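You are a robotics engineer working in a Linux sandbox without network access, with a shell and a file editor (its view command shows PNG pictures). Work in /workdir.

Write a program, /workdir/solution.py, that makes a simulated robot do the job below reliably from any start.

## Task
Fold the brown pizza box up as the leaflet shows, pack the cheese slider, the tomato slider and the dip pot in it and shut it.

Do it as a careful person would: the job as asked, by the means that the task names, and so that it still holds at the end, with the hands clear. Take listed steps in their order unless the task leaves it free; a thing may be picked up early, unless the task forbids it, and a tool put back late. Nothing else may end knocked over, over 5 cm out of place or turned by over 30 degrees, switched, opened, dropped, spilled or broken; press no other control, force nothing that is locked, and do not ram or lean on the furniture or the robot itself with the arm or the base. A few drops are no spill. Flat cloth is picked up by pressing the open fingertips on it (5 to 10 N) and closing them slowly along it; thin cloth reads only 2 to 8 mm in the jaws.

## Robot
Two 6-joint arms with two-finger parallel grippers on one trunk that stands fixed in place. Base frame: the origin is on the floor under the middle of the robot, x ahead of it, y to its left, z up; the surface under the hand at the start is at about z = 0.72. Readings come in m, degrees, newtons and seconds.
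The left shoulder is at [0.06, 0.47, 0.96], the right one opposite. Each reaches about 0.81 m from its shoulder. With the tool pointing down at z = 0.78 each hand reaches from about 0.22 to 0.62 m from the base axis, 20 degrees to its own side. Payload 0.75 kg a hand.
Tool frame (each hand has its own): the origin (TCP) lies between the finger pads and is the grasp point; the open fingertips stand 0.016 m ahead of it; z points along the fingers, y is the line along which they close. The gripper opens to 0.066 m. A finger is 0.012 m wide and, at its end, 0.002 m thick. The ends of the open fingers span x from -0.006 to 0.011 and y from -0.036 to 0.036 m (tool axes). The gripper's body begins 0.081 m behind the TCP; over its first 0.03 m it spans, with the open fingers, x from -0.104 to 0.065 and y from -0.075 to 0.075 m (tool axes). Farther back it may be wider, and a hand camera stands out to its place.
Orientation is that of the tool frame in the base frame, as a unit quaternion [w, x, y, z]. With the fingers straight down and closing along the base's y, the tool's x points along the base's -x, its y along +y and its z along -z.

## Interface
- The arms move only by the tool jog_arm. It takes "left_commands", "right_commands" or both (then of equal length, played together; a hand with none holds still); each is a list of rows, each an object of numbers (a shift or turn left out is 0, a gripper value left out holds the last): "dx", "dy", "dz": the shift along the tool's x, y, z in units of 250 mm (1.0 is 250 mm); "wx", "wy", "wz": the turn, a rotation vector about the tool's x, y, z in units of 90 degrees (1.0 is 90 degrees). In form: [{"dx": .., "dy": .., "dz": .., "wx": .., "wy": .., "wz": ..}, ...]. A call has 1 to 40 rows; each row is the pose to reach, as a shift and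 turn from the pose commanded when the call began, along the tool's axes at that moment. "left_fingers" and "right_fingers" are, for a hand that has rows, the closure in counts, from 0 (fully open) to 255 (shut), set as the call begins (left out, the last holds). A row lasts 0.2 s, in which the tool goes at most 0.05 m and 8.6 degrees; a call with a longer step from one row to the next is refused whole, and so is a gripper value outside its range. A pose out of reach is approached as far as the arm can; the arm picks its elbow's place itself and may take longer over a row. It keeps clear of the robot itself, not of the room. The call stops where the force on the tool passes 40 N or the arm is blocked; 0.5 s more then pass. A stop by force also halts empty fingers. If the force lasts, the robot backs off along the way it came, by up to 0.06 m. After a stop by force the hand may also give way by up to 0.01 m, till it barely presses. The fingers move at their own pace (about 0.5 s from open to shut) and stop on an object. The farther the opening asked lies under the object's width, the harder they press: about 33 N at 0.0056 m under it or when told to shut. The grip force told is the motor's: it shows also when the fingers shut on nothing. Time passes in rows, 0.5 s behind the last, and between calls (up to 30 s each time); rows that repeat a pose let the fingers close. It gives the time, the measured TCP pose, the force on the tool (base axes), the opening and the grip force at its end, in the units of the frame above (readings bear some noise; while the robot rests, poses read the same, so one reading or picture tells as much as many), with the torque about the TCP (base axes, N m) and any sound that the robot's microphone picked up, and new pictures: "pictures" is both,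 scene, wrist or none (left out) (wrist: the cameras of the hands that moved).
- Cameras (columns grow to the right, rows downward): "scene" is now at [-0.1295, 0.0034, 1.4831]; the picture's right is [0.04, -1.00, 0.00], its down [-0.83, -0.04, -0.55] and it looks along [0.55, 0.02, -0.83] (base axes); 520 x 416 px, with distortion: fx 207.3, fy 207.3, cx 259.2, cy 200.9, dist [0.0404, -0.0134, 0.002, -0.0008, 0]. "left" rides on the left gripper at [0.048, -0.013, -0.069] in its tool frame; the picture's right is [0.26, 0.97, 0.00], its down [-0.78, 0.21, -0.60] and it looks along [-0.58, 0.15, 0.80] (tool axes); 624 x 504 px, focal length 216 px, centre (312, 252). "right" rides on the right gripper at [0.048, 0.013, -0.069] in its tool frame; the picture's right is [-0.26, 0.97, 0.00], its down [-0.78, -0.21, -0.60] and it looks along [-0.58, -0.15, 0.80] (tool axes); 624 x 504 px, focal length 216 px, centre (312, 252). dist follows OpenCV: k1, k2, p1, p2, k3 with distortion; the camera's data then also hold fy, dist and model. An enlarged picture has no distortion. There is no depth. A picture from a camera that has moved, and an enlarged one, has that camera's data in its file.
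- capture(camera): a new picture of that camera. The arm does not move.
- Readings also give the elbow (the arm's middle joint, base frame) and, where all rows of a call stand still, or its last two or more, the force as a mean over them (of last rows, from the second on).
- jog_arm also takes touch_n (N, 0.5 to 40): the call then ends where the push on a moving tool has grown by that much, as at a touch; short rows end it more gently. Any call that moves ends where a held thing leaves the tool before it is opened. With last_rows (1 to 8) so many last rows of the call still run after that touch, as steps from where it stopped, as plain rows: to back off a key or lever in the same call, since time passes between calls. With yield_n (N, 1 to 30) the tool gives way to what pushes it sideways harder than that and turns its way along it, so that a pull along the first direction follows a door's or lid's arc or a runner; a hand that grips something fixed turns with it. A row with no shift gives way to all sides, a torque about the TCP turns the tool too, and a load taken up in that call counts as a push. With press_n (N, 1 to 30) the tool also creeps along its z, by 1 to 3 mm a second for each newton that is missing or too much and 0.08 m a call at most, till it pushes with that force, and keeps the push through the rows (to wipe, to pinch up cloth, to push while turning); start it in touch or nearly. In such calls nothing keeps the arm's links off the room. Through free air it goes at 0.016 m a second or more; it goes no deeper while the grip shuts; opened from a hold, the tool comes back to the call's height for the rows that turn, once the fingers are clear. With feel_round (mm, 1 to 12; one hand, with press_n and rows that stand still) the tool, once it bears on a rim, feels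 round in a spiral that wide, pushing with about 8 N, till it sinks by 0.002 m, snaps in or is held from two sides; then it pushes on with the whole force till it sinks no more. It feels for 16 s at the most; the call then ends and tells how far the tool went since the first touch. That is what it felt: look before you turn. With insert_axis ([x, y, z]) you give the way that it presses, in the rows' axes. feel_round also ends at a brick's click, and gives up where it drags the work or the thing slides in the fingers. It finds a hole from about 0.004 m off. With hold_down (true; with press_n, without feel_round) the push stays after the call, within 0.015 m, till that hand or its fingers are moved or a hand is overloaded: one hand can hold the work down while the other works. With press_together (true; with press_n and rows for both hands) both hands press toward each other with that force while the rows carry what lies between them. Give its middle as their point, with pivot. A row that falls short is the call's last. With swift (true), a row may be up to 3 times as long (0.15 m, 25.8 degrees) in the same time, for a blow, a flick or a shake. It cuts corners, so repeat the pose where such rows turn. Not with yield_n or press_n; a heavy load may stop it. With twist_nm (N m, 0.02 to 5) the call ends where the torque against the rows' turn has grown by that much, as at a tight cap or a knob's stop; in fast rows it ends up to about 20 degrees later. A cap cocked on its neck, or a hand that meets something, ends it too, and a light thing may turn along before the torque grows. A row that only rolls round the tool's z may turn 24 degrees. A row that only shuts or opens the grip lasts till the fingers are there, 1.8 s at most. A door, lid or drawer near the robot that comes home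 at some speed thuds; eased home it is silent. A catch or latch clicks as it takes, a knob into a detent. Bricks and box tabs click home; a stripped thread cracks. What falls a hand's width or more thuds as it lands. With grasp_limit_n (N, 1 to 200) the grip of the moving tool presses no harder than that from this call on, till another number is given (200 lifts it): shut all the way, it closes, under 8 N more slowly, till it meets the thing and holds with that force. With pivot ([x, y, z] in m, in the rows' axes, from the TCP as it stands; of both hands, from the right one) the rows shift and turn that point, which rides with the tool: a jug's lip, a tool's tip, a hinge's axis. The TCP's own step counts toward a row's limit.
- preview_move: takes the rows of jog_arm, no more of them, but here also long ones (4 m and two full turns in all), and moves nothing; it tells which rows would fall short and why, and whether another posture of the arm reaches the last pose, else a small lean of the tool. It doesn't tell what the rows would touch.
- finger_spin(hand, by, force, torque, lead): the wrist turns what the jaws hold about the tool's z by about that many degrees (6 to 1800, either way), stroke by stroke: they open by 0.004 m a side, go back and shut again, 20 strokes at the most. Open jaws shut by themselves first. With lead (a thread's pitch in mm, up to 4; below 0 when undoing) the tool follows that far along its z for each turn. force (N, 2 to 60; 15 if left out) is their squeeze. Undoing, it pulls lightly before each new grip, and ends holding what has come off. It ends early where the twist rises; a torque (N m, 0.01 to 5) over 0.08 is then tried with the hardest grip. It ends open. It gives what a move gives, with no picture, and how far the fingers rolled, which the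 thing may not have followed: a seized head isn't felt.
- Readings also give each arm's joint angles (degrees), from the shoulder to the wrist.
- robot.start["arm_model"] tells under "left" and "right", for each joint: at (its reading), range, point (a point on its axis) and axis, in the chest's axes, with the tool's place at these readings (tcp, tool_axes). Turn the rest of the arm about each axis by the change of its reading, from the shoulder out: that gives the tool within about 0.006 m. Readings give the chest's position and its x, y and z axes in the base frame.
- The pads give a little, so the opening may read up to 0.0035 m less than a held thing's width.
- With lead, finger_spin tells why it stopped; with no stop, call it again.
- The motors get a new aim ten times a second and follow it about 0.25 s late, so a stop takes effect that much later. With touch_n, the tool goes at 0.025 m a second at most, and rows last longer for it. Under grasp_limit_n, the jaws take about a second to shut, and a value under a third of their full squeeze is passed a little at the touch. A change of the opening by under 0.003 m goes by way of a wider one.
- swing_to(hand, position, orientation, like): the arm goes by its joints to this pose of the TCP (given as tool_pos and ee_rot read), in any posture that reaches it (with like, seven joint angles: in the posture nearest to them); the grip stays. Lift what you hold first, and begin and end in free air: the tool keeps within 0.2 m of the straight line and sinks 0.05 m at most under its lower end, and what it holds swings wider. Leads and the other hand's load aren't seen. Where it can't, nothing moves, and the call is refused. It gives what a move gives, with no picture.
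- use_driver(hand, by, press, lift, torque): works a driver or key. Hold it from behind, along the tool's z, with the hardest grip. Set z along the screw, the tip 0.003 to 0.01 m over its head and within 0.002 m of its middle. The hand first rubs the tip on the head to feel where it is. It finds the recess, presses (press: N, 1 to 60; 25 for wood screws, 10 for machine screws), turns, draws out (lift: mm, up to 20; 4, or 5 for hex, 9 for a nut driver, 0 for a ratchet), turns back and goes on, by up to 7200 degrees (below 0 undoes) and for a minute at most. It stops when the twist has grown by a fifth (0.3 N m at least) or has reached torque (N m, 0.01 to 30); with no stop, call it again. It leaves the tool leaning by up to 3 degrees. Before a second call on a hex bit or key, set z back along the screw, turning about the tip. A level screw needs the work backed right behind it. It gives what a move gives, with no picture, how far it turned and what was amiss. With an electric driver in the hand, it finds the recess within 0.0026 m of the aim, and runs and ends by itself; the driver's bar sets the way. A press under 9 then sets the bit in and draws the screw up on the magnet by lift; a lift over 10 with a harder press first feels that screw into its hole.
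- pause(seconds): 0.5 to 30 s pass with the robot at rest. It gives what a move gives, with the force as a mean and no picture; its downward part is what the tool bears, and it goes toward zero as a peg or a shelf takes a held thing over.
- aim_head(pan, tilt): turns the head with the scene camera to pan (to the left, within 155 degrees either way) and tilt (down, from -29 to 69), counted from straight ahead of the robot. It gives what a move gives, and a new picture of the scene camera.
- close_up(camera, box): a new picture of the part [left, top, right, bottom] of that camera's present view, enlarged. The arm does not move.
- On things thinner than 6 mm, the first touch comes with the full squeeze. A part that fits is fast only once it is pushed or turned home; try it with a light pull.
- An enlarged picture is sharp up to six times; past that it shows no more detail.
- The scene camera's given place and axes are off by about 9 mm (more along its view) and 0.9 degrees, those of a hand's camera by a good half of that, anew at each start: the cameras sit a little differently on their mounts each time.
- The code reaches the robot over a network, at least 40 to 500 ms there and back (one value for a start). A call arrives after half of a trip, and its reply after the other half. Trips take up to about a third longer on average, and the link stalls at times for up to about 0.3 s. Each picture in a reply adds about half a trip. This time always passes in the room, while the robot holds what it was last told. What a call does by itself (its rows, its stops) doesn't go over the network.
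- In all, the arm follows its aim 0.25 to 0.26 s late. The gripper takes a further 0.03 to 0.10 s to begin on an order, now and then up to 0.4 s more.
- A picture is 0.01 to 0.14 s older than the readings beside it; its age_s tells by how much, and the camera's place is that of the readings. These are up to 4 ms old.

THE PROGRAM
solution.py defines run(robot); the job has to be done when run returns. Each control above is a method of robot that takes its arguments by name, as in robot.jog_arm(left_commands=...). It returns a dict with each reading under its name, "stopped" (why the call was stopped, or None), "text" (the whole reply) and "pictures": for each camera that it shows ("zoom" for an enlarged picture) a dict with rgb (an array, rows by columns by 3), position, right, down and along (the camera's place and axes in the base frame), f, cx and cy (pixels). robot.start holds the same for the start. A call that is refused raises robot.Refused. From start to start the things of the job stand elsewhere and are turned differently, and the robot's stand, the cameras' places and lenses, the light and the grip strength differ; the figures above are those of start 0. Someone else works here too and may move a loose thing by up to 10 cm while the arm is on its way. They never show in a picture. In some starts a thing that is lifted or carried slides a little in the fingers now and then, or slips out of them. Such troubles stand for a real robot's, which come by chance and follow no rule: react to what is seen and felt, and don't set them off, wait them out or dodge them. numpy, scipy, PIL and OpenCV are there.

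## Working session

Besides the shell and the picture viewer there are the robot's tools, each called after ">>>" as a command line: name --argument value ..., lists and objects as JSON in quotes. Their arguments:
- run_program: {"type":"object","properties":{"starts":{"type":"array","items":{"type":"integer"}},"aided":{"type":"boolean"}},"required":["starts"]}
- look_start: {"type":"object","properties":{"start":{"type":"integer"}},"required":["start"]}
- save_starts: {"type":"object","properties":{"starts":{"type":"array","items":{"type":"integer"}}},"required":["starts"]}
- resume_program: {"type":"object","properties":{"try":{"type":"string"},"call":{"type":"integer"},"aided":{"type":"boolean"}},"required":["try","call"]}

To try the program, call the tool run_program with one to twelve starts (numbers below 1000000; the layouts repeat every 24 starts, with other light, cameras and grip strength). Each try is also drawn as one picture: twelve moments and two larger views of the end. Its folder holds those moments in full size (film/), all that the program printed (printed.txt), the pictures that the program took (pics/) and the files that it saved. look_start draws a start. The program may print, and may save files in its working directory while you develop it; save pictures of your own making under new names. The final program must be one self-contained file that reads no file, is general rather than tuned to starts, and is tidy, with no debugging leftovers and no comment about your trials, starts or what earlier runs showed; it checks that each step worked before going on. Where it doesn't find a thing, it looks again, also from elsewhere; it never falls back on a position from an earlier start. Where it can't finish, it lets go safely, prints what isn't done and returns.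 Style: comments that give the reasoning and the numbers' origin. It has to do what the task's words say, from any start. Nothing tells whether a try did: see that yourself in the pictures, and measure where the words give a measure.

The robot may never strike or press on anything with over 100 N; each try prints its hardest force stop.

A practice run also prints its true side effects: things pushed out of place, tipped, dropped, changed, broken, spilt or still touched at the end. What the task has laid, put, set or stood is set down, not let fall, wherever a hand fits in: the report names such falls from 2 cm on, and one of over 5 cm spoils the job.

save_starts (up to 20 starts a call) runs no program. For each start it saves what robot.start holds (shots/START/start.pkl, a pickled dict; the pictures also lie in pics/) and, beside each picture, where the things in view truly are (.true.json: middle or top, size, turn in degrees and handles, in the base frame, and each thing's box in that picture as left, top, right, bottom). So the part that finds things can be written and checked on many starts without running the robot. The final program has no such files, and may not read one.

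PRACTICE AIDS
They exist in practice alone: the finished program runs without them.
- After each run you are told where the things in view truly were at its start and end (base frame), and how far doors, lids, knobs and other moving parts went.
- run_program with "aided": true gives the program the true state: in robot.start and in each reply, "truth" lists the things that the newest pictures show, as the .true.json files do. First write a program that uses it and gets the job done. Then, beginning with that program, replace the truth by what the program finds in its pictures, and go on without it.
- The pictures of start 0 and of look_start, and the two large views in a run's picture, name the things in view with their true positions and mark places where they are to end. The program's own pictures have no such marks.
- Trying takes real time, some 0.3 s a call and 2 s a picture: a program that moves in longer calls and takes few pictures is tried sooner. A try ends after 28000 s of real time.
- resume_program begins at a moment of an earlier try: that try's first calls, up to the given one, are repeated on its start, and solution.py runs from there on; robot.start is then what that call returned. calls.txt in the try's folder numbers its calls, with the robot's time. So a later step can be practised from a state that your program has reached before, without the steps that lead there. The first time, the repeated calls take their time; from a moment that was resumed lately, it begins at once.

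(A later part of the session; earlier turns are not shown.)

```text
Trouble on the way to fold the flap: stopped in row 8 (right hand): the force on the tool passed its limit at 40 N (the readings are from after the stop); the commanded pose is now the measured one
Trouble on the way to fold the flap: stopped in row 2 (right hand): the force on the tool passed its limit at 46 N (the readings are from after the stop); the commanded pose is now the measured one

start 75: the program ran to its end; ended at 810 s after 349 calls; force stops 0; side effects: none; picture: runs/056_start75/film.png
truly, at the start (base frame, m): brown pizza box middle [0.334, -0.15, 0.721], turned 110.0 degrees; cheese slider middle [0.598, 0.176, 0.745], turned 77.0 degrees; brown pizza box inside top [0.332, -0.151, 0.723], turned 110.0 degrees; tomato slider middle [0.513, 0.196, 0.745], turned 117.0 degrees; dip pot middle [0.684, 0.156, 0.738], turned 77.0 degrees; brown pizza box left side middle [0.376, -0.267, 0.721], turned to 0.0 degrees (shut 90.0, open 0.0); brown pizza box front wall middle [0.446, -0.11, 0.721], turned to -0.0 degrees (shut 90.0, open 0.0); brown pizza box left front ear middle [0.486, -0.228, 0.721], turned to -0.0 degrees (shut 90.0, open 0.0); brown pizza box wall top middle [0.475, -0.1, 0.721], turned to -0.0 degrees (shut 90.0, open 0.0); brown pizza box back wall middle [0.222, -0.191, 0.721], turned to -0.0 degrees (shut 90.0, open 0.0); brown pizza box left back ear middle [0.265, -0.307, 0.721], turned to 0.0 degrees (shut 90.0, open 0.0); brown pizza box inner wall middle [0.504, -0.09, 0.721], turned to -0.0 degrees (shut 90.0, open 0.0); brown pizza box right side middle [0.292, -0.033, 0.721], turned to 0.0 degrees (shut 90.0, open 0.0);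 brown pizza box right front ear middle [0.403, 0.006, 0.721], turned to -0.0 degrees (shut 90.0, open 0.0); pizza box leaflet middle [0.508, -0.47, 0.853], turned -134.0 degrees; brown pizza box left lid wing middle [0.149, -0.337, 0.721], turned to 0.0 degrees (shut 90.0, open 0.0)
truly, at the end (base frame, m): brown pizza box middle [0.314, -0.175, 0.721], turned 135.0 degrees; cheese slider middle [0.598, 0.176, 0.745], turned 77.0 degrees; brown pizza box inside top [0.313, -0.176, 0.723], turned 135.0 degrees; tomato slider middle [0.513, 0.196, 0.745], turned 117.0 degrees; dip pot middle [0.684, 0.156, 0.738], turned 77.0 degrees; brown pizza box left side middle [0.383, -0.245, 0.749], turned to 85.6 degrees (shut 90.0, open 0.0); brown pizza box left front ear middle [0.426, -0.161, 0.751], turned to 87.8 degrees (shut 90.0, open 0.0); brown pizza box left back ear middle [0.299, -0.288, 0.751], turned to 85.7 degrees (shut 90.0, open 0.0); brown pizza box front wall middle [0.399, -0.091, 0.722], turned to 0.9 degrees (shut 90.0, open 0.0); brown pizza box right front ear middle [0.329, -0.063, 0.751], turned to 87.3 degrees (shut 90.0, open 0.0); brown pizza box wall top middle [0.421, -0.069, 0.722], turned to 0.1 degrees (shut 90.0, open 0.0); pizza box leaflet middle [0.508, -0.47, 0.853], turned -134.0 degrees; brown pizza box inner wall middle [0.442, -0.047, 0.723], turned to -0.1 degrees (shut 90.0, open 0.0); brown pizza box right side middle [0.245, -0.105, 0.749], turned to 86.5 degrees (shut 90.0, open 0.0); brown pizza box back wall middle [0.229, -0.259, 0.722], turned to 0.0 degrees (shut 90.0, open 0.0); brown pizza box right back ear middle [0.201, -0.19, 0.751], turned to 85.4 degrees (shut 90.0, open 0.0)
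truly, parts that move: brown pizza box left side turns from 90 (shut) to 0 (open) degrees: 0 at the start, -0.1 to 145.4 on the way, 85.6 at the end; brown pizza box front wall turns from 90 (shut) to 0 (open) degrees: -0 at the start, -0.5 to 1.3 on the way, 0.9 at the end; brown pizza box left front ear turns from 90 (shut) to 0 (open) degrees: -0 at the start, -25.2 to 155.9 on the way, 87.8 at the end; brown pizza box wall top turns from 90 (shut) to 0 (open) degrees: -0 at the start, -0.4 to 0.1 on the way, 0.1 at the end; brown pizza box back wall turns from 90 (shut) to 0 (open) degrees: -0 at the start, -0.7 to 0.4 on the way, 0 at the end; brown pizza box left back ear turns from 90 (shut) to 0 (open) degrees: 0 at the start, -25.1 to 156.5 on the way, 85.7 at the end; brown pizza box inner wall turns from 90 (shut) to 0 (open) degrees: -0 at the start, -0.2 to 0.5 on the way, -0.1 at the end; brown pizza box right side turns from 90 (shut) to 0 (open) degrees: 0 at the start, 0 to 147.2 on the way, 86.5 at the end
Trouble on the way to raise the front wall: stopped in row 10 (left hand): the arm was blocked (hand on something outside); the commanded pose is now the measured one
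Trouble on the way to raise the front wall: stopped in row 10 (left hand): the arm was blocked (hand on something outside); the commanded pose is now the measured one
Trouble on the way to raise the front wall: stopped in row 10 (left hand): the arm was blocked (hand on something outside); the commanded pose is now the measured one
Trouble on the way to raise the front wall: stopped in row 10 (left hand): the arm was blocked (hand on something outside); the commanded pose is now the measured one
Trouble on the way to raise the front wall: stopped in row 10 (left hand): the arm was blocked (hand on something outside); the commanded pose is now the measured one
Trouble on the way to raise the front wall: stopped in row 10 (left hand): the arm was blocked (hand on something outside); the commanded pose is now the measured one

start 76: the program ran to its end; ended at 1543 s after 631 calls; force stops 2, the hardest at 42 N; side effects: none; picture: runs/056_start76/film.png
truly, at the start (base frame, m): brown pizza box middle [0.33, -0.225, 0.721], turned 102.0 degrees; cheese slider middle [0.595, 0.088, 0.745], turned 141.0 degrees; brown pizza box inside top [0.328, -0.225, 0.723], turned 102.0 degrees; tomato slider middle [0.54, 0.02, 0.745], turned -179.0 degrees; dip pot middle [0.65, 0.157, 0.738], turned 141.0 degrees; brown pizza box front wall middle [0.446, -0.2, 0.721], turned to -0.0 degrees (shut 90.0, open 0.0); brown pizza box wall top middle [0.476, -0.193, 0.721], turned to -0.0 degrees (shut 90.0, open 0.0); brown pizza box left front ear middle [0.471, -0.321, 0.721], turned to -0.0 degrees (shut 90.0, open 0.0); brown pizza box left side middle [0.356, -0.346, 0.721], turned to -0.0 degrees (shut 90.0, open 0.0); brown pizza box right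 front ear middle [0.418, -0.079, 0.721], turned to -0.0 degrees (shut 90.0, open 0.0); brown pizza box inner wall middle [0.506, -0.186, 0.721], turned to -0.0 degrees (shut 90.0, open 0.0); brown pizza box right side middle [0.303, -0.104, 0.721], turned to 0.0 degrees (shut 90.0, open 0.0); pizza box leaflet middle [0.494, -0.499, 0.853], turned -140.0 degrees; brown pizza box back wall middle [0.213, -0.25, 0.721], turned to -0.0 degrees (shut 90.0, open 0.0); brown pizza box left back ear middle [0.241, -0.371, 0.721], turned to 0.0 degrees (shut 90.0, open 0.0); order tray middle [0.595, 0.088, 0.724], turned 141.0 degrees
truly, at the end (base frame, m): brown pizza box middle [0.365, -0.095, 0.721], turned 159.0 degrees; brown pizza box inside top [0.364, -0.096, 0.723], turned 159.0 degrees; pizza box leaflet middle [0.496, -0.508, 0.853], turned -141.0 degrees; brown pizza box back wall middle [0.331, -0.181, 0.749], turned to 87.8 degrees (shut 90.0, open 0.0); brown pizza box right back ear middle [0.27, -0.153, 0.749], turned to 89.5 degrees (shut 90.0, open 0.0); brown pizza box lid middle [0.362, -0.101, 0.774], turned to 93.5 degrees (shut 90.0, open 0.0); brown pizza box left lid wing middle [0.448, -0.131, 0.753], turned to 92.9 degrees (shut 90.0, open 0.0); brown pizza box left side middle [0.455, -0.13, 0.749], turned to 89.6 degrees (shut 90.0, open 0.0); brown pizza box right lid wing middle [0.281, -0.066, 0.753], turned to 97.4 degrees (shut 90.0, open 0.0); brown pizza box right side middle [0.275, -0.06, 0.749], turned to 89.5 degrees (shut 90.0, open 0.0)
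truly, parts that move: brown pizza box front wall turns from 90 (shut) to 0 (open) degrees: -0 at the start, -1.8 to 90.4 on the way, 89.6 at the end; brown pizza box wall top turns from 90 (shut) to 0 (open) degrees: -0 at the start, -0.4 to 97.5 on the way, 76.6 at the end; brown pizza box left front ear turns from 90 (shut) to 0 (open) degrees: -0 at the start, -34.2 to 155.6 on the way, 89.6 at the end; brown pizza box left side turns from 90 (shut) to 0 (open) degrees: -0 at the start, -0.1 to 148.3 on the way, 89.6 at the end; brown pizza box right front ear turns from 90 (shut) to 0 (open) degrees: -0 at the start, -29.3 to 155 on the way, 89.6 at the end; brown pizza box inner wall turns from 90 (shut) to 0 (open) degrees: -0 at the start, -0 to 109.7 on the way, 102.5 at the end; brown pizza box right side turns from 90 (shut) to 0 (open) degrees: 0 at the start, -0.1 to 147.2 on the way, 89.5 at the end; brown pizza box back wall turns from 90 (shut) to 0 (open) degrees: -0 at the start, -1.2 to 90.5 on the way, 87.8 at the end
Trouble on the way to raise the front wall: stopped in row 10 (left hand): the arm was blocked (hand on something outside); the commanded pose is now the measured one
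Trouble on the way to raise the front wall: stopped in row 10 (right hand): the force on the tool passed its limit at 42 N (the readings are from after the stop); the commanded pose is now the measured one
Trouble on the way to raise the front wall: stopped in row 10 (left hand): the arm was blocked (hand on something outside); the commanded pose is now the measured one
Trouble on the way to raise the front wall: the edge slipped off the finger
Trouble on the way to raise the front wall: stopped in row 10 (left hand): the arm was blocked (hand on something outside); the commanded pose is now the measured one
Trouble on the way to fold the wing-: the edge slipped off the finger
Trouble on the way to fold the flap: stopped in row 2 (right hand): the force on the tool passed its limit at 42 N (the readings are from after the stop); the commanded pose is now the measured one

start 79: the program ran to its end; ended at 873 s after 357 calls; force stops 0; side effects: none; picture: runs/056_start79/film.png
truly, at the start (base frame, m): brown pizza box middle [0.337, -0.239, 0.721], turned 141.0 degrees; cheese slider middle [0.486, 0.049, 0.745], turned 31.0 degrees; brown pizza box inside top [0.336, -0.24, 0.723], turned 141.0 degrees; tomato slider middle [0.441, 0.125, 0.745], turned 71.0 degrees; dip pot middle [0.531, -0.026, 0.738], turned 31.0 degrees; brown pizza box left side middle [0.433, -0.318, 0.721], turned to 0.0 degrees (shut 90.0, open 0.0); pizza box leaflet middle [0.43, -0.511, 0.853], turned -133.0 degrees; brown pizza box left front ear middle [0.508, -0.227, 0.721], turned to -0.0 degrees (shut 90.0, open 0.0); brown pizza box right front ear middle [0.316, -0.069, 0.721], turned to -0.0 degrees (shut 90.0, open 0.0); order tray middle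 [0.486, 0.049, 0.724], turned 31.0 degrees; brown pizza box left back ear middle [0.359, -0.409, 0.721], turned to 0.0 degrees (shut 90.0, open 0.0); yellow t-shirt middle [0.675, -0.29, 0.764], its own corners (two of the hem, then the upper outer ends) [[0.614, -0.362, 0.723], [0.669, -0.269, 0.722], [0.709, -0.438, 0.732], [0.584, -0.296, 0.721]], the middle of its top edge [0.775, -0.235, 0.724], 12% lying open; brown pizza box front wall middle [0.413, -0.147, 0.721], turned to -0.0 degrees (shut 90.0, open 0.0); brown pizza box inner wall middle [0.452, -0.1, 0.721], turned to -0.0 degrees (shut 90.0, open 0.0); brown pizza box wall top middle [0.433, -0.123, 0.721], turned to -0.0 degrees (shut 90.0, open 0.0); brown pizza box back wall middle [0.262, -0.331, 0.721], turned to -0.0 degrees (shut 90.0, open 0.0)
truly, at the end (base frame, m): brown pizza box middle [0.318, -0.209, 0.721], turned 140.0 degrees; cheese slider middle [0.49, 0.051, 0.745], turned 33.0 degrees; brown pizza box inside top [0.317, -0.211, 0.723], turned 140.0 degrees; tomato slider middle [0.442, 0.125, 0.745], turned 73.0 degrees; dip pot middle [0.537, -0.023, 0.738], turned 33.0 degrees; brown pizza box right front ear middle [0.323, -0.095, 0.751], turned to 85.2 degrees (shut 90.0, open 0.0); brown pizza box inner wall middle [0.435, -0.071, 0.722], turned to 0.3 degrees (shut 90.0, open 0.0); brown pizza box wall top middle [0.415, -0.095, 0.722], turned to 0.4 degrees (shut 90.0, open 0.0); brown pizza box front wall middle [0.395, -0.118, 0.722], turned to 0.3 degrees (shut 90.0, open 0.0); brown pizza box left front ear middle [0.429, -0.186, 0.752], turned to 87.3 degrees (shut 90.0, open 0.0); order tray middle [0.49, 0.051, 0.724], turned 33.0 degrees; brown pizza box left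 side middle [0.394, -0.273, 0.749], turned to 84.7 degrees (shut 90.0, open 0.0); brown pizza box right side middle [0.243, -0.146, 0.749], turned to 85.1 degrees (shut 90.0, open 0.0); brown pizza box left back ear middle [0.314, -0.323, 0.752], turned to 87.0 degrees (shut 90.0, open 0.0); brown pizza box right back ear middle [0.207, -0.234, 0.751], turned to 85.7 degrees (shut 90.0, open 0.0); brown pizza box back wall middle [0.241, -0.301, 0.722], turned to 0.0 degrees (shut 90.0, open 0.0)
truly, parts that move: brown pizza box left side turns from 90 (shut) to 0 (open) degrees: 0 at the start, 0 to 142.2 on the way, 84.7 at the end; brown pizza box left front ear turns from 90 (shut) to 0 (open) degrees: -0 at the start, -12.9 to 156.5 on the way, 87.3 at the end; brown pizza box right front ear turns from 90 (shut) to 0 (open) degrees: -0 at the start, -41.6 to 155.7 on the way, 85.2 at the end; brown pizza box left back ear turns from 90 (shut) to 0 (open) degrees: 0 at the start, -13.1 to 155.8 on the way, 87 at the end; brown pizza box front wall turns from 90 (shut) to 0 (open) degrees: -0 at the start, -2.2 to 1.1 on the way, 0.3 at the end; brown pizza box inner wall turns from 90 (shut) to 0 (open) degrees: -0 at the start, -0.1 to 1.2 on the way, 0.3 at the end; brown pizza box wall top turns from 90 (shut) to 0 (open) degrees: -0 at the start, -0.6 to 0.5 on the way, 0.4 at the end; brown pizza box back wall turns from 90 (shut) to 0 (open) degrees: -0 at the start, -0.6 to 0.5 on the way, 0 at the end
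Trouble on the way to fold the side+: the edge slipped off the finger
Trouble on the way to raise the front wall: stopped in row 10 (left hand): the arm was blocked (hand on something outside); the commanded pose is now the measured one
Trouble on the way to raise the front wall: stopped in row 10 (left hand): the arm was blocked (hand on something outside); the commanded pose is now the measured one
Trouble on the way to raise the front wall: stopped in row 10 (left hand): the arm was blocked (hand on something outside); the commanded pose is now the measured one
Trouble on the way to raise the front wall: stopped in row 10 (left hand): the arm was blocked (hand on something outside); the commanded pose is now the measured one
Trouble on the way to raise the front wall: stopped in row 10 (left hand): the arm was blocked (hand on something outside); the commanded pose is now the measured one
Trouble on the way to raise the front wall: stopped in row 10 (left hand): the arm was blocked (hand on something outside); the commanded pose is now the measured one
Trouble on the way to raise the front wall: stopped in row 10 (left hand): the arm was blocked (hand on something outside); the commanded pose is now the measured one
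Trouble on the way to raise the front wall: stopped in row 10 (left hand): the arm was blocked (hand on something outside); the commanded pose is now the measured one
Trouble on the way to raise the front wall: stopped in row 10 (left hand): the arm was blocked (hand on something outside); the commanded pose is now the measured one

start 80: the program ran to its end; ended at 811 s after 346 calls; force stops 1, the hardest at 43 N; side effects: none; picture: runs/056_start80/film.png
truly, at the start (base frame, m): brown pizza box middle [0.366, -0.165, 0.721], turned 113.0 degrees; cheese slider middle [0.638, 0.1, 0.745], turned 139.0 degrees; brown pizza box inside top [0.364, -0.165, 0.723], turned 113.0 degrees; tomato slider middle [0.58, 0.033, 0.745], turned 179.0 degrees; dip pot middle [0.696, 0.166, 0.738], turned 139.0 degrees; brown pizza box left side middle [0.415, -0.279, 0.721], turned to 0.0 degrees (shut 90.0, open 0.0); brown pizza box back wall middle [0.256, -0.212, 0.721], turned to -0.0 degrees (shut 90.0, open 0.0); brown pizza box left back ear middle [0.307, -0.325, 0.721], turned to 0.0 degrees (shut 90.0, open 0.0); brown pizza box front wall middle [0.475, -0.117, 0.721], turned to -0.0 degrees (shut 90.0, open 0.0); brown pizza box right front ear middle [0.425, -0.004, 0.721], turned to -0.0 degrees (shut 90.0, open 0.0); brown pizza box right side middle [0.317, -0.05, 0.721], turned to 0.0 degrees (shut 90.0, open 0.0); brown pizza box left front ear middle [0.523, -0.232, 0.721], turned to -0.0 degrees (shut 90.0, open 0.0); brown pizza box wall top middle [0.504, -0.105, 0.721], turned to -0.0 degrees (shut 90.0, open 0.0); brown pizza box right back ear middle [0.209, -0.097, 0.721], turned to 0.0 degrees (shut 90.0, open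 0.0); brown pizza box inner wall middle [0.532, -0.093, 0.721], turned to -0.0 degrees (shut 90.0, open 0.0); brown pizza box lid middle [0.151, -0.257, 0.721], turned to 0.0 degrees (shut 90.0, open 0.0)
truly, at the end (base frame, m): brown pizza box middle [0.311, -0.167, 0.721], turned 137.0 degrees; cheese slider middle [0.638, 0.1, 0.745], turned 139.0 degrees; brown pizza box inside top [0.31, -0.168, 0.723], turned 137.0 degrees; tomato slider middle [0.58, 0.033, 0.745], turned 179.0 degrees; dip pot middle [0.696, 0.166, 0.738], turned 139.0 degrees; pizza box leaflet middle [0.517, -0.469, 0.853], turned -139.0 degrees; brown pizza box left side middle [0.383, -0.234, 0.749], turned to 86.4 degrees (shut 90.0, open 0.0); brown pizza box right front ear middle [0.323, -0.054, 0.75], turned to 85.8 degrees (shut 90.0, open 0.0); brown pizza box left back ear middle [0.301, -0.279, 0.751], turned to 87.3 degrees (shut 90.0, open 0.0); brown pizza box left front ear middle [0.423, -0.148, 0.751], turned to 87.8 degrees (shut 90.0, open 0.0); brown pizza box front wall middle [0.393, -0.079, 0.722], turned to 0.3 degrees (shut 90.0, open 0.0); brown pizza box wall top middle [0.414, -0.057, 0.722], turned to -0.3 degrees (shut 90.0, open 0.0); brown pizza box inner wall middle [0.435, -0.035, 0.722], turned to -0.0 degrees (shut 90.0, open 0.0); brown pizza box right side middle [0.24, -0.1, 0.749], turned to 87.2 degrees (shut 90.0, open 0.0); brown pizza box back wall middle [0.23, -0.254, 0.722], turned to 0.1 degrees (shut 90.0, open 0.0); brown pizza box left lid wing middle [0.233, -0.417, 0.722], turned to 0.0 degrees (shut 90.0, open 0.0)
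truly, parts that move: brown pizza box left side turns from 90 (shut) to 0 (open) degrees: 0 at the start, 0 to 146.3 on the way, 86.4 at the end; brown pizza box back wall turns from 90 (shut) to 0 (open) degrees: -0 at the start, -1 to 0.4 on the way, 0.1 at the end; brown pizza box left back ear turns from 90 (shut) to 0 (open) degrees: 0 at the start, -27.8 to 155.8 on the way, 87.3 at the end; brown pizza box front wall turns from 90 (shut) to 0 (open) degrees: -0 at the start, -1.4 to 0.3 on the way, 0.3 at the end; brown pizza box right front ear turns from 90 (shut) to 0 (open) degrees: -0 at the start, -39.4 to 155.5 on the way, 85.8 at the end; brown pizza box right side turns from 90 (shut) to 0 (open) degrees: 0 at the start, -0.1 to 149.6 on the way, 87.2 at the end; brown pizza box left front ear turns from 90 (shut) to 0 (open) degrees: -0 at the start, -27.9 to 156.6 on the way, 87.8 at the end; brown pizza box wall top turns from 90 (shut) to 0 (open) degrees: -0 at the start, -0.6 to 0.6 on the way, -0.3 at the end
Trouble on the way to raise the front wall: stopped in row 10 (left hand): the arm was blocked (hand on something outside); the commanded pose is now the measured one
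Trouble on the way to raise the front wall: stopped in row 10 (left hand): the arm was blocked (hand on something outside); the commanded pose is now the measured one
Trouble on the way to raise the front wall: stopped in row 10 (left hand): the arm was blocked (hand on something outside); the commanded pose is now the measured one
Trouble on the way to raise the front wall: stopped in row 10 (left hand): the arm was blocked (hand on something outside); the commanded pose is now the measured one
Trouble on the way to raise the front wall: stopped in row 10 (right hand): the force on the tool passed its limit at 43 N (the readings are from after the stop); the commanded pose is now the measured one
Trouble on the way to raise the front wall: stopped in row 10 (left hand): the arm was blocked (hand on something outside); the commanded pose is now the measured one
Trouble on the way to raise the front wall: stopped in row 10 (left hand): the arm was blocked (hand on something outside); the commanded pose is now the measured one
Trouble on the way to raise the front wall: stopped in row 10 (left hand): the arm was blocked (hand on something outside); the commanded pose is now the measured one

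start 81: the program ran to its end; ended at 1613 s after 720 calls; force stops 1, the hardest at 40 N; side effects: none; picture: runs/056_start81/film.png
truly, at the start (base frame, m): brown pizza box middle [0.315, -0.225, 0.721], turned 133.0 degrees; cheese slider middle [0.521, 0.11, 0.745], turned -14.0 degrees; brown pizza box inside top [0.314, -0.227, 0.723], turned 133.0 degrees; tomato slider middle [0.542, 0.195, 0.745], turned 26.0 degrees; dip pot middle [0.501, 0.024, 0.738], turned -14.0 degrees; brown pizza box front wall middle [0.402, -0.144, 0.721], turned to -0.0 degrees (shut 90.0, open 0.0); brown pizza box wall top middle [0.424, -0.123, 0.721], turned to -0.0 degrees (shut 90.0, open 0.0); brown pizza box left side middle [0.4, -0.316, 0.721], turned to 0.0 degrees (shut 90.0, open 0.0); brown pizza box left front ear middle [0.485, -0.236, 0.721], turned to -0.0 degrees (shut 90.0, open 0.0); brown pizza box inner wall middle [0.447, -0.102, 0.721], turned to -0.0 degrees (shut 90.0, open 0.0); brown pizza box right side middle [0.23, -0.135, 0.721], turned to 0.0 degrees (shut 90.0, open 0.0); brown pizza box right front ear middle [0.316, -0.055, 0.721], turned to -0.0 degrees (shut 90.0, open 0.0); brown pizza box back wall middle [0.228, -0.307, 0.721], turned to -0.0 degrees (shut 90.0, open 0.0); brown pizza box left back ear middle [0.314, -0.396, 0.721], turned to 0.0 degrees (shut 90.0, open 0.0); brown pizza box right back ear middle [0.144, -0.215, 0.721], turned to 0.0 degrees (shut 90.0, open 0.0); brown pizza box lid middle [0.145, -0.385, 0.721], turned to 0.0 degrees (shut 90.0, open 0.0)
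truly, at the end (base frame, m): brown pizza box middle [0.355, -0.107, 0.721], turned 158.0 degrees; brown pizza box inside top [0.354, -0.108, 0.723], turned 158.0 degrees; pizza box leaflet middle [0.453, -0.529, 0.853], turned -132.0 degrees; brown pizza box back wall middle [0.32, -0.192, 0.749], turned to 89.0 degrees (shut 90.0, open 0.0); brown pizza box right back ear middle [0.259, -0.163, 0.749], turned to 89.6 degrees (shut 90.0, open 0.0); brown pizza box lid middle [0.353, -0.112, 0.775], turned to 91.7 degrees (shut 90.0, open 0.0); brown pizza box left lid wing middle [0.438, -0.143, 0.754], turned to 94.3 degrees (shut 90.0, open 0.0); brown pizza box left side middle [0.445, -0.143, 0.749], turned to 89.3 degrees (shut 90.0, open 0.0); brown pizza box right lid wing middle [0.27, -0.075, 0.754], turned to 94.6 degrees (shut 90.0, open 0.0); brown pizza box right side middle [0.266, -0.07, 0.749], turned to 89.8 degrees (shut 90.0, open 0.0); tool head leaflet middle [0.481, -0.554, 1.493], turned -135.0 degrees
truly, parts that move: brown pizza box front wall turns from 90 (shut) to 0 (open) degrees: -0 at the start, -1.9 to 91.5 on the way, 89.6 at the end; brown pizza box wall top turns from 90 (shut) to 0 (open) degrees: -0 at the start, -0.3 to 97.7 on the way, 78.5 at the end; brown pizza box left side turns from 90 (shut) to 0 (open) degrees: 0 at the start, 0 to 143 on the way, 89.3 at the end; brown pizza box left front ear turns from 90 (shut) to 0 (open) degrees: -0 at the start, -18.7 to 156.1 on the way, 89.6 at the end; brown pizza box inner wall turns from 90 (shut) to 0 (open) degrees: -0 at the start, -0 to 110.4 on the way, 100.6 at the end; brown pizza box right side turns from 90 (shut) to 0 (open) degrees: 0 at the start, -0.1 to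 149.5 on the way, 89.8 at the end; brown pizza box right front ear turns from 90 (shut) to 0 (open) degrees: -0 at the start, -39.4 to 155 on the way, 89.6 at the end; brown pizza box back wall turns from 90 (shut) to 0 (open) degrees: -0 at the start, -0.5 to 90.5 on the way, 89 at the end
Trouble on the way to fold the side-: the edge slipped off the finger
Trouble on the way to raise the front wall: stopped in row 10 (left hand): the arm was blocked (hand on something outside); the commanded pose is now the measured one
Trouble on the way to raise the front wall: stopped in row 10 (left hand): the arm was blocked (hand on something outside); the commanded pose is now the measured one
Trouble on the way to raise the front wall: stopped in row 10 (left hand): the arm was blocked (hand on something outside); the commanded pose is now the measured one
Trouble on the way to raise the front wall: the edge slipped off the finger
Trouble on the way to raise the front wall: stopped in row 10 (left hand): the arm was blocked (hand on something outside); the commanded pose is now the measured one
Trouble on the way to raise the front wall: stopped in row 10 (left hand): the arm was blocked (hand on something outside); the commanded pose is now the measured one
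Trouble on the way to fold the flap: stopped in row 1 (right hand): the force on the tool passed its limit at 40 N (the readings are from after the stop); the commanded pose is now the measured one

start 85: the program ran to its end; ended at 1111 s after 509 calls; force stops 9, the hardest at 46 N; side effects: none; picture: runs/056_start85/film.png
truly, at the start (base frame, m): brown pizza box middle [0.405, -0.178, 0.721], turned 127.0 degrees; cheese slider middle [0.607, 0.176, 0.745], turned -29.0 degrees; brown pizza box inside top [0.404, -0.179, 0.723], turned 127.0 degrees; tomato slider middle [0.65, 0.253, 0.745], turned 11.0 degrees; dip pot middle [0.564, 0.099, 0.738], turned -29.0 degrees; brown pizza box right side middle [0.331, -0.079, 0.721], turned to 0.0 degrees (shut 90.0, open 0.0); brown pizza box right back ear middle [0.237, -0.149, 0.721], turned to 0.0 degrees (shut 90.0, open 0.0); order tray middle [0.607, 0.176, 0.724], turned -29.0 degrees; brown pizza box back wall middle [0.309, -0.25, 0.721], turned to -0.0 degrees (shut 90.0, open 0.0); brown pizza box right front ear middle [0.425, -0.009, 0.721], turned to -0.0 degrees (shut 90.0, open 0.0); brown pizza box front wall middle [0.501, -0.107, 0.721], turned to -0.0 degrees (shut 90.0, open 0.0); brown pizza box right lid wing middle [0.147, -0.229, 0.721], turned to 0.0 degrees (shut 90.0, open 0.0); brown pizza box left side middle [0.479, -0.278, 0.721], turned to 0.0 degrees (shut 90.0, open 0.0); brown pizza box wall top middle [0.525, -0.089, 0.721], turned to -0.0 degrees (shut 90.0, open 0.0); brown pizza box lid middle [0.218, -0.318, 0.721], turned to 0.0 degrees (shut 90.0, open 0.0); brown pizza box left back ear middle [0.385, -0.348, 0.721], turned to 0.0 degrees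 (shut 90.0, open 0.0)
truly, at the end (base frame, m): brown pizza box middle [0.512, -0.012, 0.766], turned 136.0 degrees; cheese slider middle [0.607, 0.176, 0.745], turned -29.0 degrees; brown pizza box inside top [0.511, -0.013, 0.767], turned 136.0 degrees; tomato slider middle [0.65, 0.253, 0.745], turned 11.0 degrees; dip pot middle [0.564, 0.099, 0.738], turned -29.0 degrees; brown pizza box wall top middle [0.547, 0.025, 0.858], turned to 79.7 degrees (shut 90.0, open 0.0); brown pizza box front wall middle [0.558, 0.036, 0.835], turned to 89.6 degrees (shut 90.0, open 0.0); brown pizza box inner wall middle [0.554, 0.031, 0.833], turned to 99.4 degrees (shut 90.0, open 0.0); brown pizza box right side middle [0.433, 0.045, 0.79], turned to 90.6 degrees (shut 90.0, open 0.0); brown pizza box left lid wing middle [0.422, -0.237, 0.743], turned to 96.1 degrees (shut 90.0, open 0.0); brown pizza box lid flap middle [0.284, -0.251, 0.727], turned to 14.1 degrees (shut 90.0, open 0.0); brown pizza box lid middle [0.359, -0.172, 0.722], turned to -0.9 degrees (shut 90.0, open 0.0); brown pizza box left side middle [0.573, -0.088, 0.79], turned to 89.3 degrees (shut 90.0, open 0.0); brown pizza box right back ear middle [0.402, -0.031, 0.747], turned to 91.0 degrees (shut 90.0, open 0.0); brown pizza box right lid wing middle [0.286, -0.107, 0.743], turned to 74.3 degrees (shut 90.0, open 0.0); pizza box leaflet middle [0.512, -0.445, 0.853], turned -140.0 degrees
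truly, parts that move: brown pizza box right side turns from 90 (shut) to 0 (open) degrees: 0 at the start, -0.1 to 148.8 on the way, 90.6 at the end; brown pizza box right back ear turns from 90 (shut) to 0 (open) degrees: 0 at the start, -36.3 to 154.5 on the way, 91 at the end; brown pizza box back wall turns from 90 (shut) to 0 (open) degrees: -0 at the start, -0.8 to 90.5 on the way, 29.8 at the end; brown pizza box right front ear turns from 90 (shut) to 0 (open) degrees: -0 at the start, -36.3 to 155.1 on the way, 89.6 at the end; brown pizza box front wall turns from 90 (shut) to 0 (open) degrees: -0 at the start, -1 to 90.6 on the way, 89.6 at the end; brown pizza box right lid wing turns from 90 (shut) to 0 (open) degrees: 0 at the start, 0 to 141.6 on the way, 74.3 at the end; brown pizza box left side turns from 90 (shut) to 0 (open) degrees: 0 at the start, 0 to 145.4 on the way, 89.3 at the end; brown pizza box wall top turns from 90 (shut) to 0 (open) degrees: -0 at the start, -0.3 to 97.1 on the way, 79.7 at the end
Trouble on the way to fold the flap: stopped in row 3 (right hand): the force on the tool passed its limit at 40 N (the readings are from after the stop); the commanded pose is now the measured one
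Trouble on the way to fold the flap: stopped in row 3 (right hand): the force on the tool passed its limit at 40 N (the readings are from after the stop); the commanded pose is now the measured one
Trouble on the way to fold the flap: stopped in row 8 (right hand): the force on the tool passed its limit at 43 N (the readings are from after the stop); the commanded pose is now the measured one
Trouble on the way to fold the flap: stopped in row 2 (right hand): the force on the tool passed its limit at 45 N (the readings are from after the stop); the commanded pose is now the measured one
Trouble on the way to fold the flap: stopped in row 8 (right hand): the force on the tool passed its limit at 42 N (the readings are from after the stop); the commanded pose is now the measured one
Trouble on the way to fold the flap: stopped in row 2 (right hand): the force on the tool passed its limit at 40 N (the readings are from after the stop); the commanded pose is now the measured one
Trouble on the way to fold the flap: stopped in row 8 (right hand): the force on the tool passed its limit at 40 N (the readings are from after the stop); the commanded pose is now the measured one
Trouble on the way to fold the flap: stopped in row 8 (right hand): the force on the tool passed its limit at 40 N (the readings are from after the stop); the commanded pose is now the measured one
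Trouble on the way to fold the flap: stopped in row 2 (right hand): the force on the tool passed its limit at 46 N (the readings are from after the stop); the commanded pose is now the measured one

start 89: the program ran to its end; ended at 805 s after 376 calls; force stops 2, the hardest at 45 N; side effects: none; picture: runs/056_start89/film.png
truly, at the start (base frame, m): brown pizza box middle [0.284, -0.236, 0.721], turned 104.0 degrees; cheese slider middle [0.489, 0.07, 0.745], turned -109.0 degrees; brown pizza box inside top [0.282, -0.236, 0.723], turned 104.0 degrees; tomato slider middle [0.572, 0.041, 0.745], turned -69.0 degrees; dip pot middle [0.406, 0.098, 0.738], turned -109.0 degrees; brown pizza box front wall middle [0.4, -0.208, 0.721], turned to -0.0 degrees (shut 90.0, open 0.0); brown pizza box wall top middle [0.43, -0.201, 0.721], turned to -0.0 degrees (shut 90.0, open 0.0); brown pizza box inner wall middle [0.459, -0.194, 0.721], turned to -0.0 degrees (shut 90.0, open 0.0); brown pizza box left front ear middle [0.427, -0.329, 0.721], turned to -0.0 degrees (shut 90.0, open 0.0); brown pizza box left side middle [0.313, -0.357, 0.721], turned to 0.0 degrees (shut 90.0, open 0.0); brown pizza box right front ear middle [0.369, -0.088, 0.721], turned to -0.0 degrees (shut 90.0, open 0.0); order tray middle [0.489, 0.07, 0.724], turned -109.0 degrees; brown pizza box right side middle [0.255, -0.115, 0.721], turned to 0.0 degrees (shut 90.0, open 0.0); yellow t-shirt middle [0.675, -0.29, 0.764], its own corners (two of the hem, then the upper outer ends) [[0.614, -0.362, 0.723], [0.669, -0.269, 0.722], [0.708, -0.438, 0.732], [0.584, -0.296, 0.721]], the middle of its top edge [0.775, -0.235, 0.724], 12% lying open; pizza box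 leaflet middle [0.473, -0.544, 0.853], turned -132.0 degrees
truly, at the end (base frame, m): brown pizza box middle [0.312, -0.204, 0.721], turned 141.0 degrees; cheese slider middle [0.489, 0.07, 0.745], turned -109.0 degrees; brown pizza box inside top [0.311, -0.206, 0.723], turned 141.0 degrees; tomato slider middle [0.572, 0.041, 0.745], turned -69.0 degrees; dip pot middle [0.406, 0.098, 0.738], turned -109.0 degrees; brown pizza box left front ear middle [0.422, -0.179, 0.751], turned to 87.3 degrees (shut 90.0, open 0.0); brown pizza box left side middle [0.388, -0.267, 0.749], turned to 85.9 degrees (shut 90.0, open 0.0); brown pizza box right front ear middle [0.317, -0.091, 0.75], turned to 85.2 degrees (shut 90.0, open 0.0); brown pizza box left back ear middle [0.309, -0.317, 0.751], turned to 87.3 degrees (shut 90.0, open 0.0); brown pizza box wall top middle [0.407, -0.088, 0.722], turned to -0.1 degrees (shut 90.0, open 0.0); brown pizza box front wall middle [0.388, -0.112, 0.722], turned to 0.1 degrees (shut 90.0, open 0.0); brown pizza box inner wall middle [0.427, -0.065, 0.722], turned to 0.0 degrees (shut 90.0, open 0.0); brown pizza box right side middle [0.237, -0.142, 0.749], turned to 87.7 degrees (shut 90.0, open 0.0); brown pizza box right back ear middle [0.203, -0.23, 0.75], turned to 87.6 degrees (shut 90.0, open 0.0); yellow t-shirt middle [0.675, -0.29, 0.764], its own corners (two of the hem, then the upper outer ends) [[0.614, -0.362, 0.723], [0.669, -0.269, 0.722], [0.708, -0.438, 0.732], [0.584, -0.296, 0.721]], the middle of its top edge [0.775, -0.235, 0.724], 12% lying open; order tray middle [0.489, 0.07, 0.724], turned -109.0 degrees
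truly, parts that move: brown pizza box front wall turns from 90 (shut) to 0 (open) degrees: -0 at the start, -2.5 to 0.6 on the way, 0.1 at the end; brown pizza box wall top turns from 90 (shut) to 0 (open) degrees: -0 at the start, -0.4 to 0.5 on the way, -0.1 at the end; brown pizza box inner wall turns from 90 (shut) to 0 (open) degrees: -0 at the start, -0 to 1.3 on the way, 0 at the end; brown pizza box left front ear turns from 90 (shut) to 0 (open) degrees: -0 at the start, -27.9 to 156.1 on the way, 87.3 at the end; brown pizza box left side turns from 90 (shut) to 0 (open) degrees: 0 at the start, -0.1 to 146.9 on the way, 85.9 at the end; brown pizza box right front ear turns from 90 (shut) to 0 (open) degrees: -0 at the start, -41.5 to 154.8 on the way, 85.2 at the end; brown pizza box right side turns from 90 (shut) to 0 (open) degrees: 0 at the start, -0.1 to 150.1 on the way, 87.7 at the end; brown pizza box back wall turns from 90 (shut) to 0 (open) degrees: -0 at the start, -0.7 to 0.7 on the way, 0.1 at the end
Trouble on the way to slide the box: stopped in row 8 (right hand): the force on the tool passed its limit at 41 N (the readings are from after the stop); the commanded pose is now the measured one
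Trouble on the way to fold the side+: the edge slipped off the finger
Trouble on the way to raise the front wall: stopped in row 10 (left hand): the arm was blocked (hand on something outside); the commanded pose is now the measured one
Trouble on the way to raise the front wall: stopped in row 10 (left hand): the arm was blocked (hand on something outside); the commanded pose is now the measured one
Trouble on the way to raise the front wall: stopped in row 10 (left hand): the arm was blocked (hand on something outside); the commanded pose is now the measured one
Trouble on the way to raise the front wall: stopped in row 10 (left hand): the arm was blocked (hand on something outside); the commanded pose is now the measured one
Trouble on the way to raise the front wall: stopped in row 10 (right hand): the force on the tool passed its limit at 45 N (the readings are from after the stop); the commanded pose is now the measured one
Trouble on the way to raise the front wall: stopped in row 10 (left hand): the arm was blocked (hand on something outside); the commanded pose is now the measured one
Trouble on the way to raise the front wall: stopped in row 10 (left hand): the arm was blocked (hand on something outside); the commanded pose is now the measured one
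Trouble on the way to raise the front wall: stopped in row 10 (left hand): the arm was blocked (hand on something outside); the commanded pose is now the measured one

start 91: the program ran to its end; ended at 543 s after 284 calls; force stops 0; side effects: none; picture: runs/056_start91/film.png
truly, at the start (base frame, m): brown pizza box middle [0.352, -0.226, 0.721], turned 101.0 degrees; cheese slider middle [0.491, 0.144, 0.745], turned -32.0 degrees; brown pizza box inside top [0.35, -0.226, 0.723], turned 101.0 degrees; tomato slider middle [0.537, 0.219, 0.745], turned 8.0 degrees; dip pot middle [0.445, 0.069, 0.738], turned -32.0 degrees; brown pizza box right side middle [0.329, -0.104, 0.721], turned to 0.0 degrees (shut 90.0, open 0.0); brown pizza box front wall middle [0.469, -0.204, 0.721], turned to -0.0 degrees (shut 90.0, open 0.0); brown pizza box wall top middle [0.5, -0.198, 0.721], turned to 0.0 degrees (shut 90.0, open 0.0); brown pizza box right front ear middle [0.444, -0.082, 0.721], turned to -0.0 degrees (shut 90.0, open 0.0); brown pizza box back wall middle [0.235, -0.248, 0.721], turned to -0.0 degrees (shut 90.0, open 0.0); brown pizza box left side middle [0.375, -0.348, 0.721], turned to 0.0 degrees (shut 90.0, open 0.0); brown pizza box inner wall middle [0.529, -0.192, 0.721], turned to 0.0 degrees (shut 90.0, open 0.0); brown pizza box right back ear middle [0.213, -0.126, 0.721], turned to 0.0 degrees (shut 90.0, open 0.0); order tray middle [0.491, 0.144, 0.724], turned -32.0 degrees; brown pizza box left front ear middle [0.491, -0.326, 0.721], turned to -0.0 degrees (shut 90.0, open 0.0); brown pizza box left back ear middle [0.259, -0.37, 0.721], turned to 0.0 degrees (shut 90.0, open 0.0)
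truly, at the end (base frame, m): brown pizza box middle [0.371, -0.204, 0.722], turned 132.0 degrees; cheese slider middle [0.491, 0.144, 0.745], turned -32.0 degrees; brown pizza box inside top [0.37, -0.205, 0.723], turned 132.0 degrees; tomato slider middle [0.537, 0.219, 0.745], turned 8.0 degrees; dip pot middle [0.445, 0.069, 0.738], turned -32.0 degrees; brown pizza box left back ear middle [0.354, -0.36, 0.749], turned to -13.4 degrees (shut 90.0, open 0.0); brown pizza box right front ear middle [0.386, -0.046, 0.748], turned to -16.2 degrees (shut 90.0, open 0.0); brown pizza box right side middle [0.304, -0.129, 0.749], turned to 82.2 degrees (shut 90.0, open 0.0); brown pizza box left side middle [0.436, -0.277, 0.749], turned to 87.1 degrees (shut 90.0, open 0.0); pizza box leaflet middle [0.464, -0.538, 0.853], turned -138.0 degrees; brown pizza box right back ear middle [0.213, -0.203, 0.748], turned to -12.8 degrees (shut 90.0, open 0.0); brown pizza box back wall middle [0.282, -0.284, 0.721], turned to -0.0 degrees (shut 90.0, open 0.0); brown pizza box front wall middle [0.46, -0.125, 0.722], turned to 0.0 degrees (shut 90.0, open 0.0); brown pizza box left front ear middle [0.528, -0.205, 0.749], turned to -13.5 degrees (shut 90.0, open 0.0); brown pizza box left lid wing middle [0.27, -0.447, 0.722], turned to 0.1 degrees (shut 90.0, open 0.0); brown pizza box wall top middle [0.483, -0.104, 0.722], turned to -0.1 degrees (shut 90.0, open 0.0)
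truly, parts that move: brown pizza box right side turns from 90 (shut) to 0 (open) degrees: 0 at the start, -0.1 to 148.4 on the way, 82.2 at the end; brown pizza box front wall turns from 90 (shut) to 0 (open) degrees: -0 at the start, -0.1 to 0.3 on the way, 0 at the end; brown pizza box wall top turns from 90 (shut) to 0 (open) degrees: 0 at the start, -0.1 to 0 on the way, -0.1 at the end; brown pizza box right front ear turns from 90 (shut) to 0 (open) degrees: -0 at the start, -34.4 to 0.2 on the way, -16.2 at the end; brown pizza box back wall turns from 90 (shut) to 0 (open) degrees: -0 at the start, -0.4 to 0.2 on the way, -0 at the end; brown pizza box left side turns from 90 (shut) to 0 (open) degrees: 0 at the start, 0 to 147.4 on the way, 87.1 at the end; brown pizza box inner wall turns from 90 (shut) to 0 (open) degrees: 0 at the start, 0 to 0.2 on the way, 0.1 at the end; brown pizza box right back ear turns from 90 (shut) to 0 (open) degrees: 0 at the start, -34.3 to 0.2 on the way, -12.8 at the end
Trouble on the way to fold the side-: the edge slipped off the finger
Trouble on the way to fold the side-: the edge slipped off the finger
Trouble on the way to fold the back ear+: the right hand fell short
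Trouble on the way to fold the back ear+: the right hand fell short
Trouble on the way to fold the back ear+: the right hand fell short
Trouble on the way to fold the back ear+: the right hand fell short
Trouble on the way to fold the back ear+: the right hand fell short
Trouble on the way to fold the back ear+: the right hand fell short
Trouble on the way to fold the back ear+: the right hand fell short
Trouble on the way to fold the back ear+: the right hand fell short
Trouble on the way to fold the back ear+: the right hand fell short

start 93: the program ran to its end; ended at 898 s after 358 calls; force stops 1, the hardest at 45 N; side effects: none; picture: runs/056_start93/film.png
truly, at the start (base frame, m): brown pizza box middle [0.322, -0.229, 0.721], turned 103.0 degrees; cheese slider middle [0.516, 0.122, 0.745], turned 167.0 degrees; brown pizza box inside top [0.32, -0.23, 0.723], turned 103.0 degrees; tomato slider middle [0.497, 0.036, 0.745], turned -153.0 degrees; dip pot middle [0.536, 0.208, 0.738], turned 167.0 degrees; brown pizza box front wall middle [0.438, -0.202, 0.721], turned to -0.0 degrees (shut 90.0, open 0.0); order tray middle [0.516, 0.122, 0.724], turned 167.0 degrees; brown pizza box wall top middle [0.468, -0.195, 0.721], turned to -0.0 degrees (shut 90.0, open 0.0); brown pizza box left front ear middle [0.465, -0.323, 0.721], turned to -0.0 degrees (shut 90.0, open 0.0); brown pizza box left side middle [0.35, -0.35, 0.721], turned to 0.0 degrees (shut 90.0, open 0.0); brown pizza box right front ear middle [0.408, -0.082, 0.721], turned to -0.0 degrees (shut 90.0, open 0.0); brown pizza box inner wall middle [0.498, -0.188, 0.721], turned to -0.0 degrees (shut 90.0, open 0.0); brown pizza box right side middle [0.294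, -0.108, 0.721], turned to 0.0 degrees (shut 90.0, open 0.0); pizza box leaflet middle [0.466, -0.53, 0.853], turned -137.0 degrees; brown pizza box back wall middle [0.206, -0.256, 0.721], turned to -0.0 degrees (shut 90.0, open 0.0); brown pizza box left back ear middle [0.236, -0.377, 0.721], turned to 0.0 degrees (shut 90.0, open 0.0)
truly, at the end (base frame, m): brown pizza box middle [0.318, -0.176, 0.721], turned 137.0 degrees; cheese slider middle [0.516, 0.129, 0.745], turned 165.0 degrees; brown pizza box inside top [0.317, -0.178, 0.723], turned 137.0 degrees; tomato slider middle [0.494, 0.044, 0.745], turned -155.0 degrees; dip pot middle [0.538, 0.214, 0.738], turned 165.0 degrees; brown pizza box left side middle [0.389, -0.243, 0.749], turned to 87.4 degrees (shut 90.0, open 0.0); brown pizza box left front ear middle [0.429, -0.158, 0.75], turned to 86.1 degrees (shut 90.0, open 0.0); brown pizza box left back ear middle [0.306, -0.289, 0.75], turned to 86.3 degrees (shut 90.0, open 0.0); brown pizza box right front ear middle [0.329, -0.063, 0.752], turned to 86.1 degrees (shut 90.0, open 0.0); pizza box leaflet middle [0.466, -0.53, 0.853], turned -137.0 degrees; yellow t-shirt middle [0.675, -0.29, 0.764], its own corners (two of the hem, then the upper outer ends) [[0.614, -0.362, 0.723], [0.669, -0.269, 0.722], [0.708, -0.438, 0.732], [0.584, -0.296, 0.721]], the middle of its top edge [0.775, -0.235, 0.724], 12% lying open; brown pizza box right side middle [0.246, -0.108, 0.749], turned to 84.2 degrees (shut 90.0, open 0.0); brown pizza box front wall middle [0.4, -0.09, 0.722], turned to 0.4 degrees (shut 90.0, open 0.0); brown pizza box wall top middle [0.421, -0.067, 0.722], turned to -0.4 degrees (shut 90.0, open 0.0); brown pizza box back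 wall middle [0.236, -0.263, 0.722], turned to 0.0 degrees (shut 90.0, open 0.0); brown pizza box right back ear middle [0.205, -0.194, 0.752], turned to 85.9 degrees (shut 90.0, open 0.0)
truly, parts that move: brown pizza box front wall turns from 90 (shut) to 0 (open) degrees: -0 at the start, -10.6 to 0.7 on the way, 0.4 at the end; brown pizza box wall top turns from 90 (shut) to 0 (open) degrees: -0 at the start, -0.7 to 3 on the way, -0.4 at the end; brown pizza box left front ear turns from 90 (shut) to 0 (open) degrees: -0 at the start, -48.6 to 156.7 on the way, 86.1 at the end; brown pizza box left side turns from 90 (shut) to 0 (open) degrees: 0 at the start, -0.1 to 151.9 on the way, 87.4 at the end; brown pizza box right front ear turns from 90 (shut) to 0 (open) degrees: -0 at the start, -36.5 to 156.1 on the way, 86.1 at the end; brown pizza box inner wall turns from 90 (shut) to 0 (open) degrees: -0 at the start, -0.5 to 5.1 on the way, -0.2 at the end; brown pizza box right side turns from 90 (shut) to 0 (open) degrees: 0 at the start, -0.1 to 148.8 on the way, 84.2 at the end; brown pizza box back wall turns from 90 (shut) to 0 (open) degrees: -0 at the start, -0.8 to 2.9 on the way, 0 at the end
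Trouble on the way to fold the back ear+: the jaws shut on nothing
Trouble on the way to raise the front wall: stopped in row 10 (left hand): the arm was blocked (hand on something outside); the commanded pose is now the measured one
Trouble on the way to raise the front wall: stopped in row 10 (left hand): the arm was blocked (hand on something outside); the commanded pose is now the measured one
Trouble on the way to raise the front wall: stopped in row 10 (right hand): the force on the tool passed its limit at 45 N (the readings are from after the stop); the commanded pose is now the measured one
Trouble on the way to raise the front wall: stopped in row 10 (left hand): the arm was blocked (hand on something outside); the commanded pose is now the measured one
Trouble on the way to raise the front wall: stopped in row 10 (left hand): the arm was blocked (hand on something outside); the commanded pose is now the measured one
Trouble on the way to raise the front wall: stopped in row 10 (left hand): the arm was blocked (hand on something outside); the commanded pose is now the measured one
Trouble on the way to raise the front wall: stopped in row 10 (left hand): the arm was blocked (hand on something outside); the commanded pose is now the measured one
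Trouble on the way to raise the front wall: stopped in row 10 (left hand): the arm was blocked (hand on something outside); the commanded pose is now the measured one
Trouble on the way to raise the front wall: stopped in row 10 (left hand): the arm was blocked (hand on something outside); the commanded pose is now the measured one

start 95: the program ran to its end; ended at 1391 s after 640 calls; force stops 0; side effects: none; picture: runs/056_start95/film.png
truly, at the start (base frame, m): brown pizza box middle [0.355, -0.229, 0.721], turned 135.0 degrees; cheese slider middle [0.539, 0.078, 0.745], turned -171.0 degrees; brown pizza box inside top [0.354, -0.23, 0.723], turned 135.0 degrees; tomato slider middle [0.553, -0.009, 0.745], turned -131.0 degrees; dip pot middle [0.525, 0.165, 0.738], turned -171.0 degrees; brown pizza box left side middle [0.444, -0.316, 0.721], turned to 0.0 degrees (shut 90.0, open 0.0); pizza box leaflet middle [0.428, -0.513, 0.853], turned -137.0 degrees; brown pizza box left front ear middle [0.526, -0.232, 0.721], turned to -0.0 degrees (shut 90.0, open 0.0); brown pizza box left back ear middle [0.361, -0.4, 0.721], turned to 0.0 degrees (shut 90.0, open 0.0); order tray middle [0.539, 0.078, 0.724], turned -171.0 degrees; brown pizza box front wall middle [0.439, -0.144, 0.721], turned to -0.0 degrees (shut 90.0, open 0.0); brown pizza box back wall middle [0.271, -0.314, 0.721], turned to -0.0 degrees (shut 90.0, open 0.0); yellow t-shirt middle [0.675, -0.29, 0.764], its own corners (two of the hem, then the upper outer ends) [[0.614, -0.362, 0.723], [0.669, -0.269, 0.722], [0.708, -0.438, 0.732], [0.584, -0.296, 0.721]], the middle of its top edge [0.775, -0.235, 0.724], 12% lying open; brown pizza box wall top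 middle [0.46, -0.122, 0.721], turned to -0.0 degrees (shut 90.0, open 0.0); brown pizza box right front ear middle [0.349, -0.058, 0.721], turned to -0.0 degrees (shut 90.0, open 0.0); brown pizza box inner wall middle [0.482, -0.1, 0.721], turned to -0.0 degrees (shut 90.0, open 0.0)
truly, at the end (base frame, m): brown pizza box middle [0.363, -0.097, 0.721], turned 159.0 degrees; brown pizza box inside top [0.363, -0.099, 0.723], turned 159.0 degrees; pizza box leaflet middle [0.43, -0.514, 0.853], turned -136.0 degrees; brown pizza box back wall middle [0.33, -0.184, 0.749], turned to 87.8 degrees (shut 90.0, open 0.0); brown pizza box right back ear middle [0.269, -0.156, 0.749], turned to 89.5 degrees (shut 90.0, open 0.0); brown pizza box lid middle [0.361, -0.104, 0.775], turned to 93.0 degrees (shut 90.0, open 0.0); brown pizza box left lid wing middle [0.446, -0.133, 0.754], turned to 96.5 degrees (shut 90.0, open 0.0); brown pizza box left side middle [0.454, -0.132, 0.749], turned to 89.5 degrees (shut 90.0, open 0.0); brown pizza box right lid wing middle [0.278, -0.069, 0.754], turned to 95.9 degrees (shut 90.0, open 0.0); brown pizza box right side middle [0.273, -0.063, 0.749], turned to 90.1 degrees (shut 90.0, open 0.0); tool head leaflet middle [0.481, -0.554, 1.493], turned -135.0 degrees
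truly, parts that move: brown pizza box left side turns from 90 (shut) to 0 (open) degrees: 0 at the start, 0 to 144.7 on the way, 89.5 at the end; brown pizza box left front ear turns from 90 (shut) to 0 (open) degrees: -0 at the start, -19.2 to 155.2 on the way, 89.6 at the end; brown pizza box left back ear turns from 90 (shut) to 0 (open) degrees: 0 at the start, -19.5 to 156.3 on the way, 89.5 at the end; brown pizza box front wall turns from 90 (shut) to 0 (open) degrees: -0 at the start, -1 to 90.5 on the way, 89.7 at the end; brown pizza box back wall turns from 90 (shut) to 0 (open) degrees: -0 at the start, -0.7 to 90.5 on the way, 87.8 at the end; brown pizza box wall top turns from 90 (shut) to 0 (open) degrees: -0 at the start, -0.4 to 97.5 on the way, 76.5 at the end; brown pizza box right front ear turns from 90 (shut) to 0 (open) degrees: -0 at the start, -36.3 to 155 on the way, 89.6 at the end; brown pizza box inner wall turns from 90 (shut) to 0 (open) degrees: -0 at the start, -0 to 110.4 on the way, 102.6 at the end
Trouble on the way to raise the front wall: stopped in row 10 (left hand): the arm was blocked (hand on something outside); the commanded pose is now the measured one
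Trouble on the way to raise the front wall: stopped in row 10 (left hand): the arm was blocked (hand on something outside); the commanded pose is now the measured one
Trouble on the way to raise the front wall: stopped in row 10 (left hand): the arm was blocked (hand on something outside); the commanded pose is now the measured one
Trouble on the way to raise the front wall: stopped in row 10 (left hand): the arm was blocked (hand on something outside); the commanded pose is now the measured one
Trouble on the way to raise the front wall: stopped in row 10 (left hand): the arm was blocked (hand on something outside); the commanded pose is now the measured one
Trouble on the way to raise the front wall: stopped in row 10 (left hand): the arm was blocked (hand on something outside); the commanded pose is now the measured one
Trouble on the way to raise the front wall: stopped in row 10 (left hand): the arm was blocked (hand on something outside); the commanded pose is now the measured one
Trouble on the way to fold the wing+: the edge slipped off the finger
```

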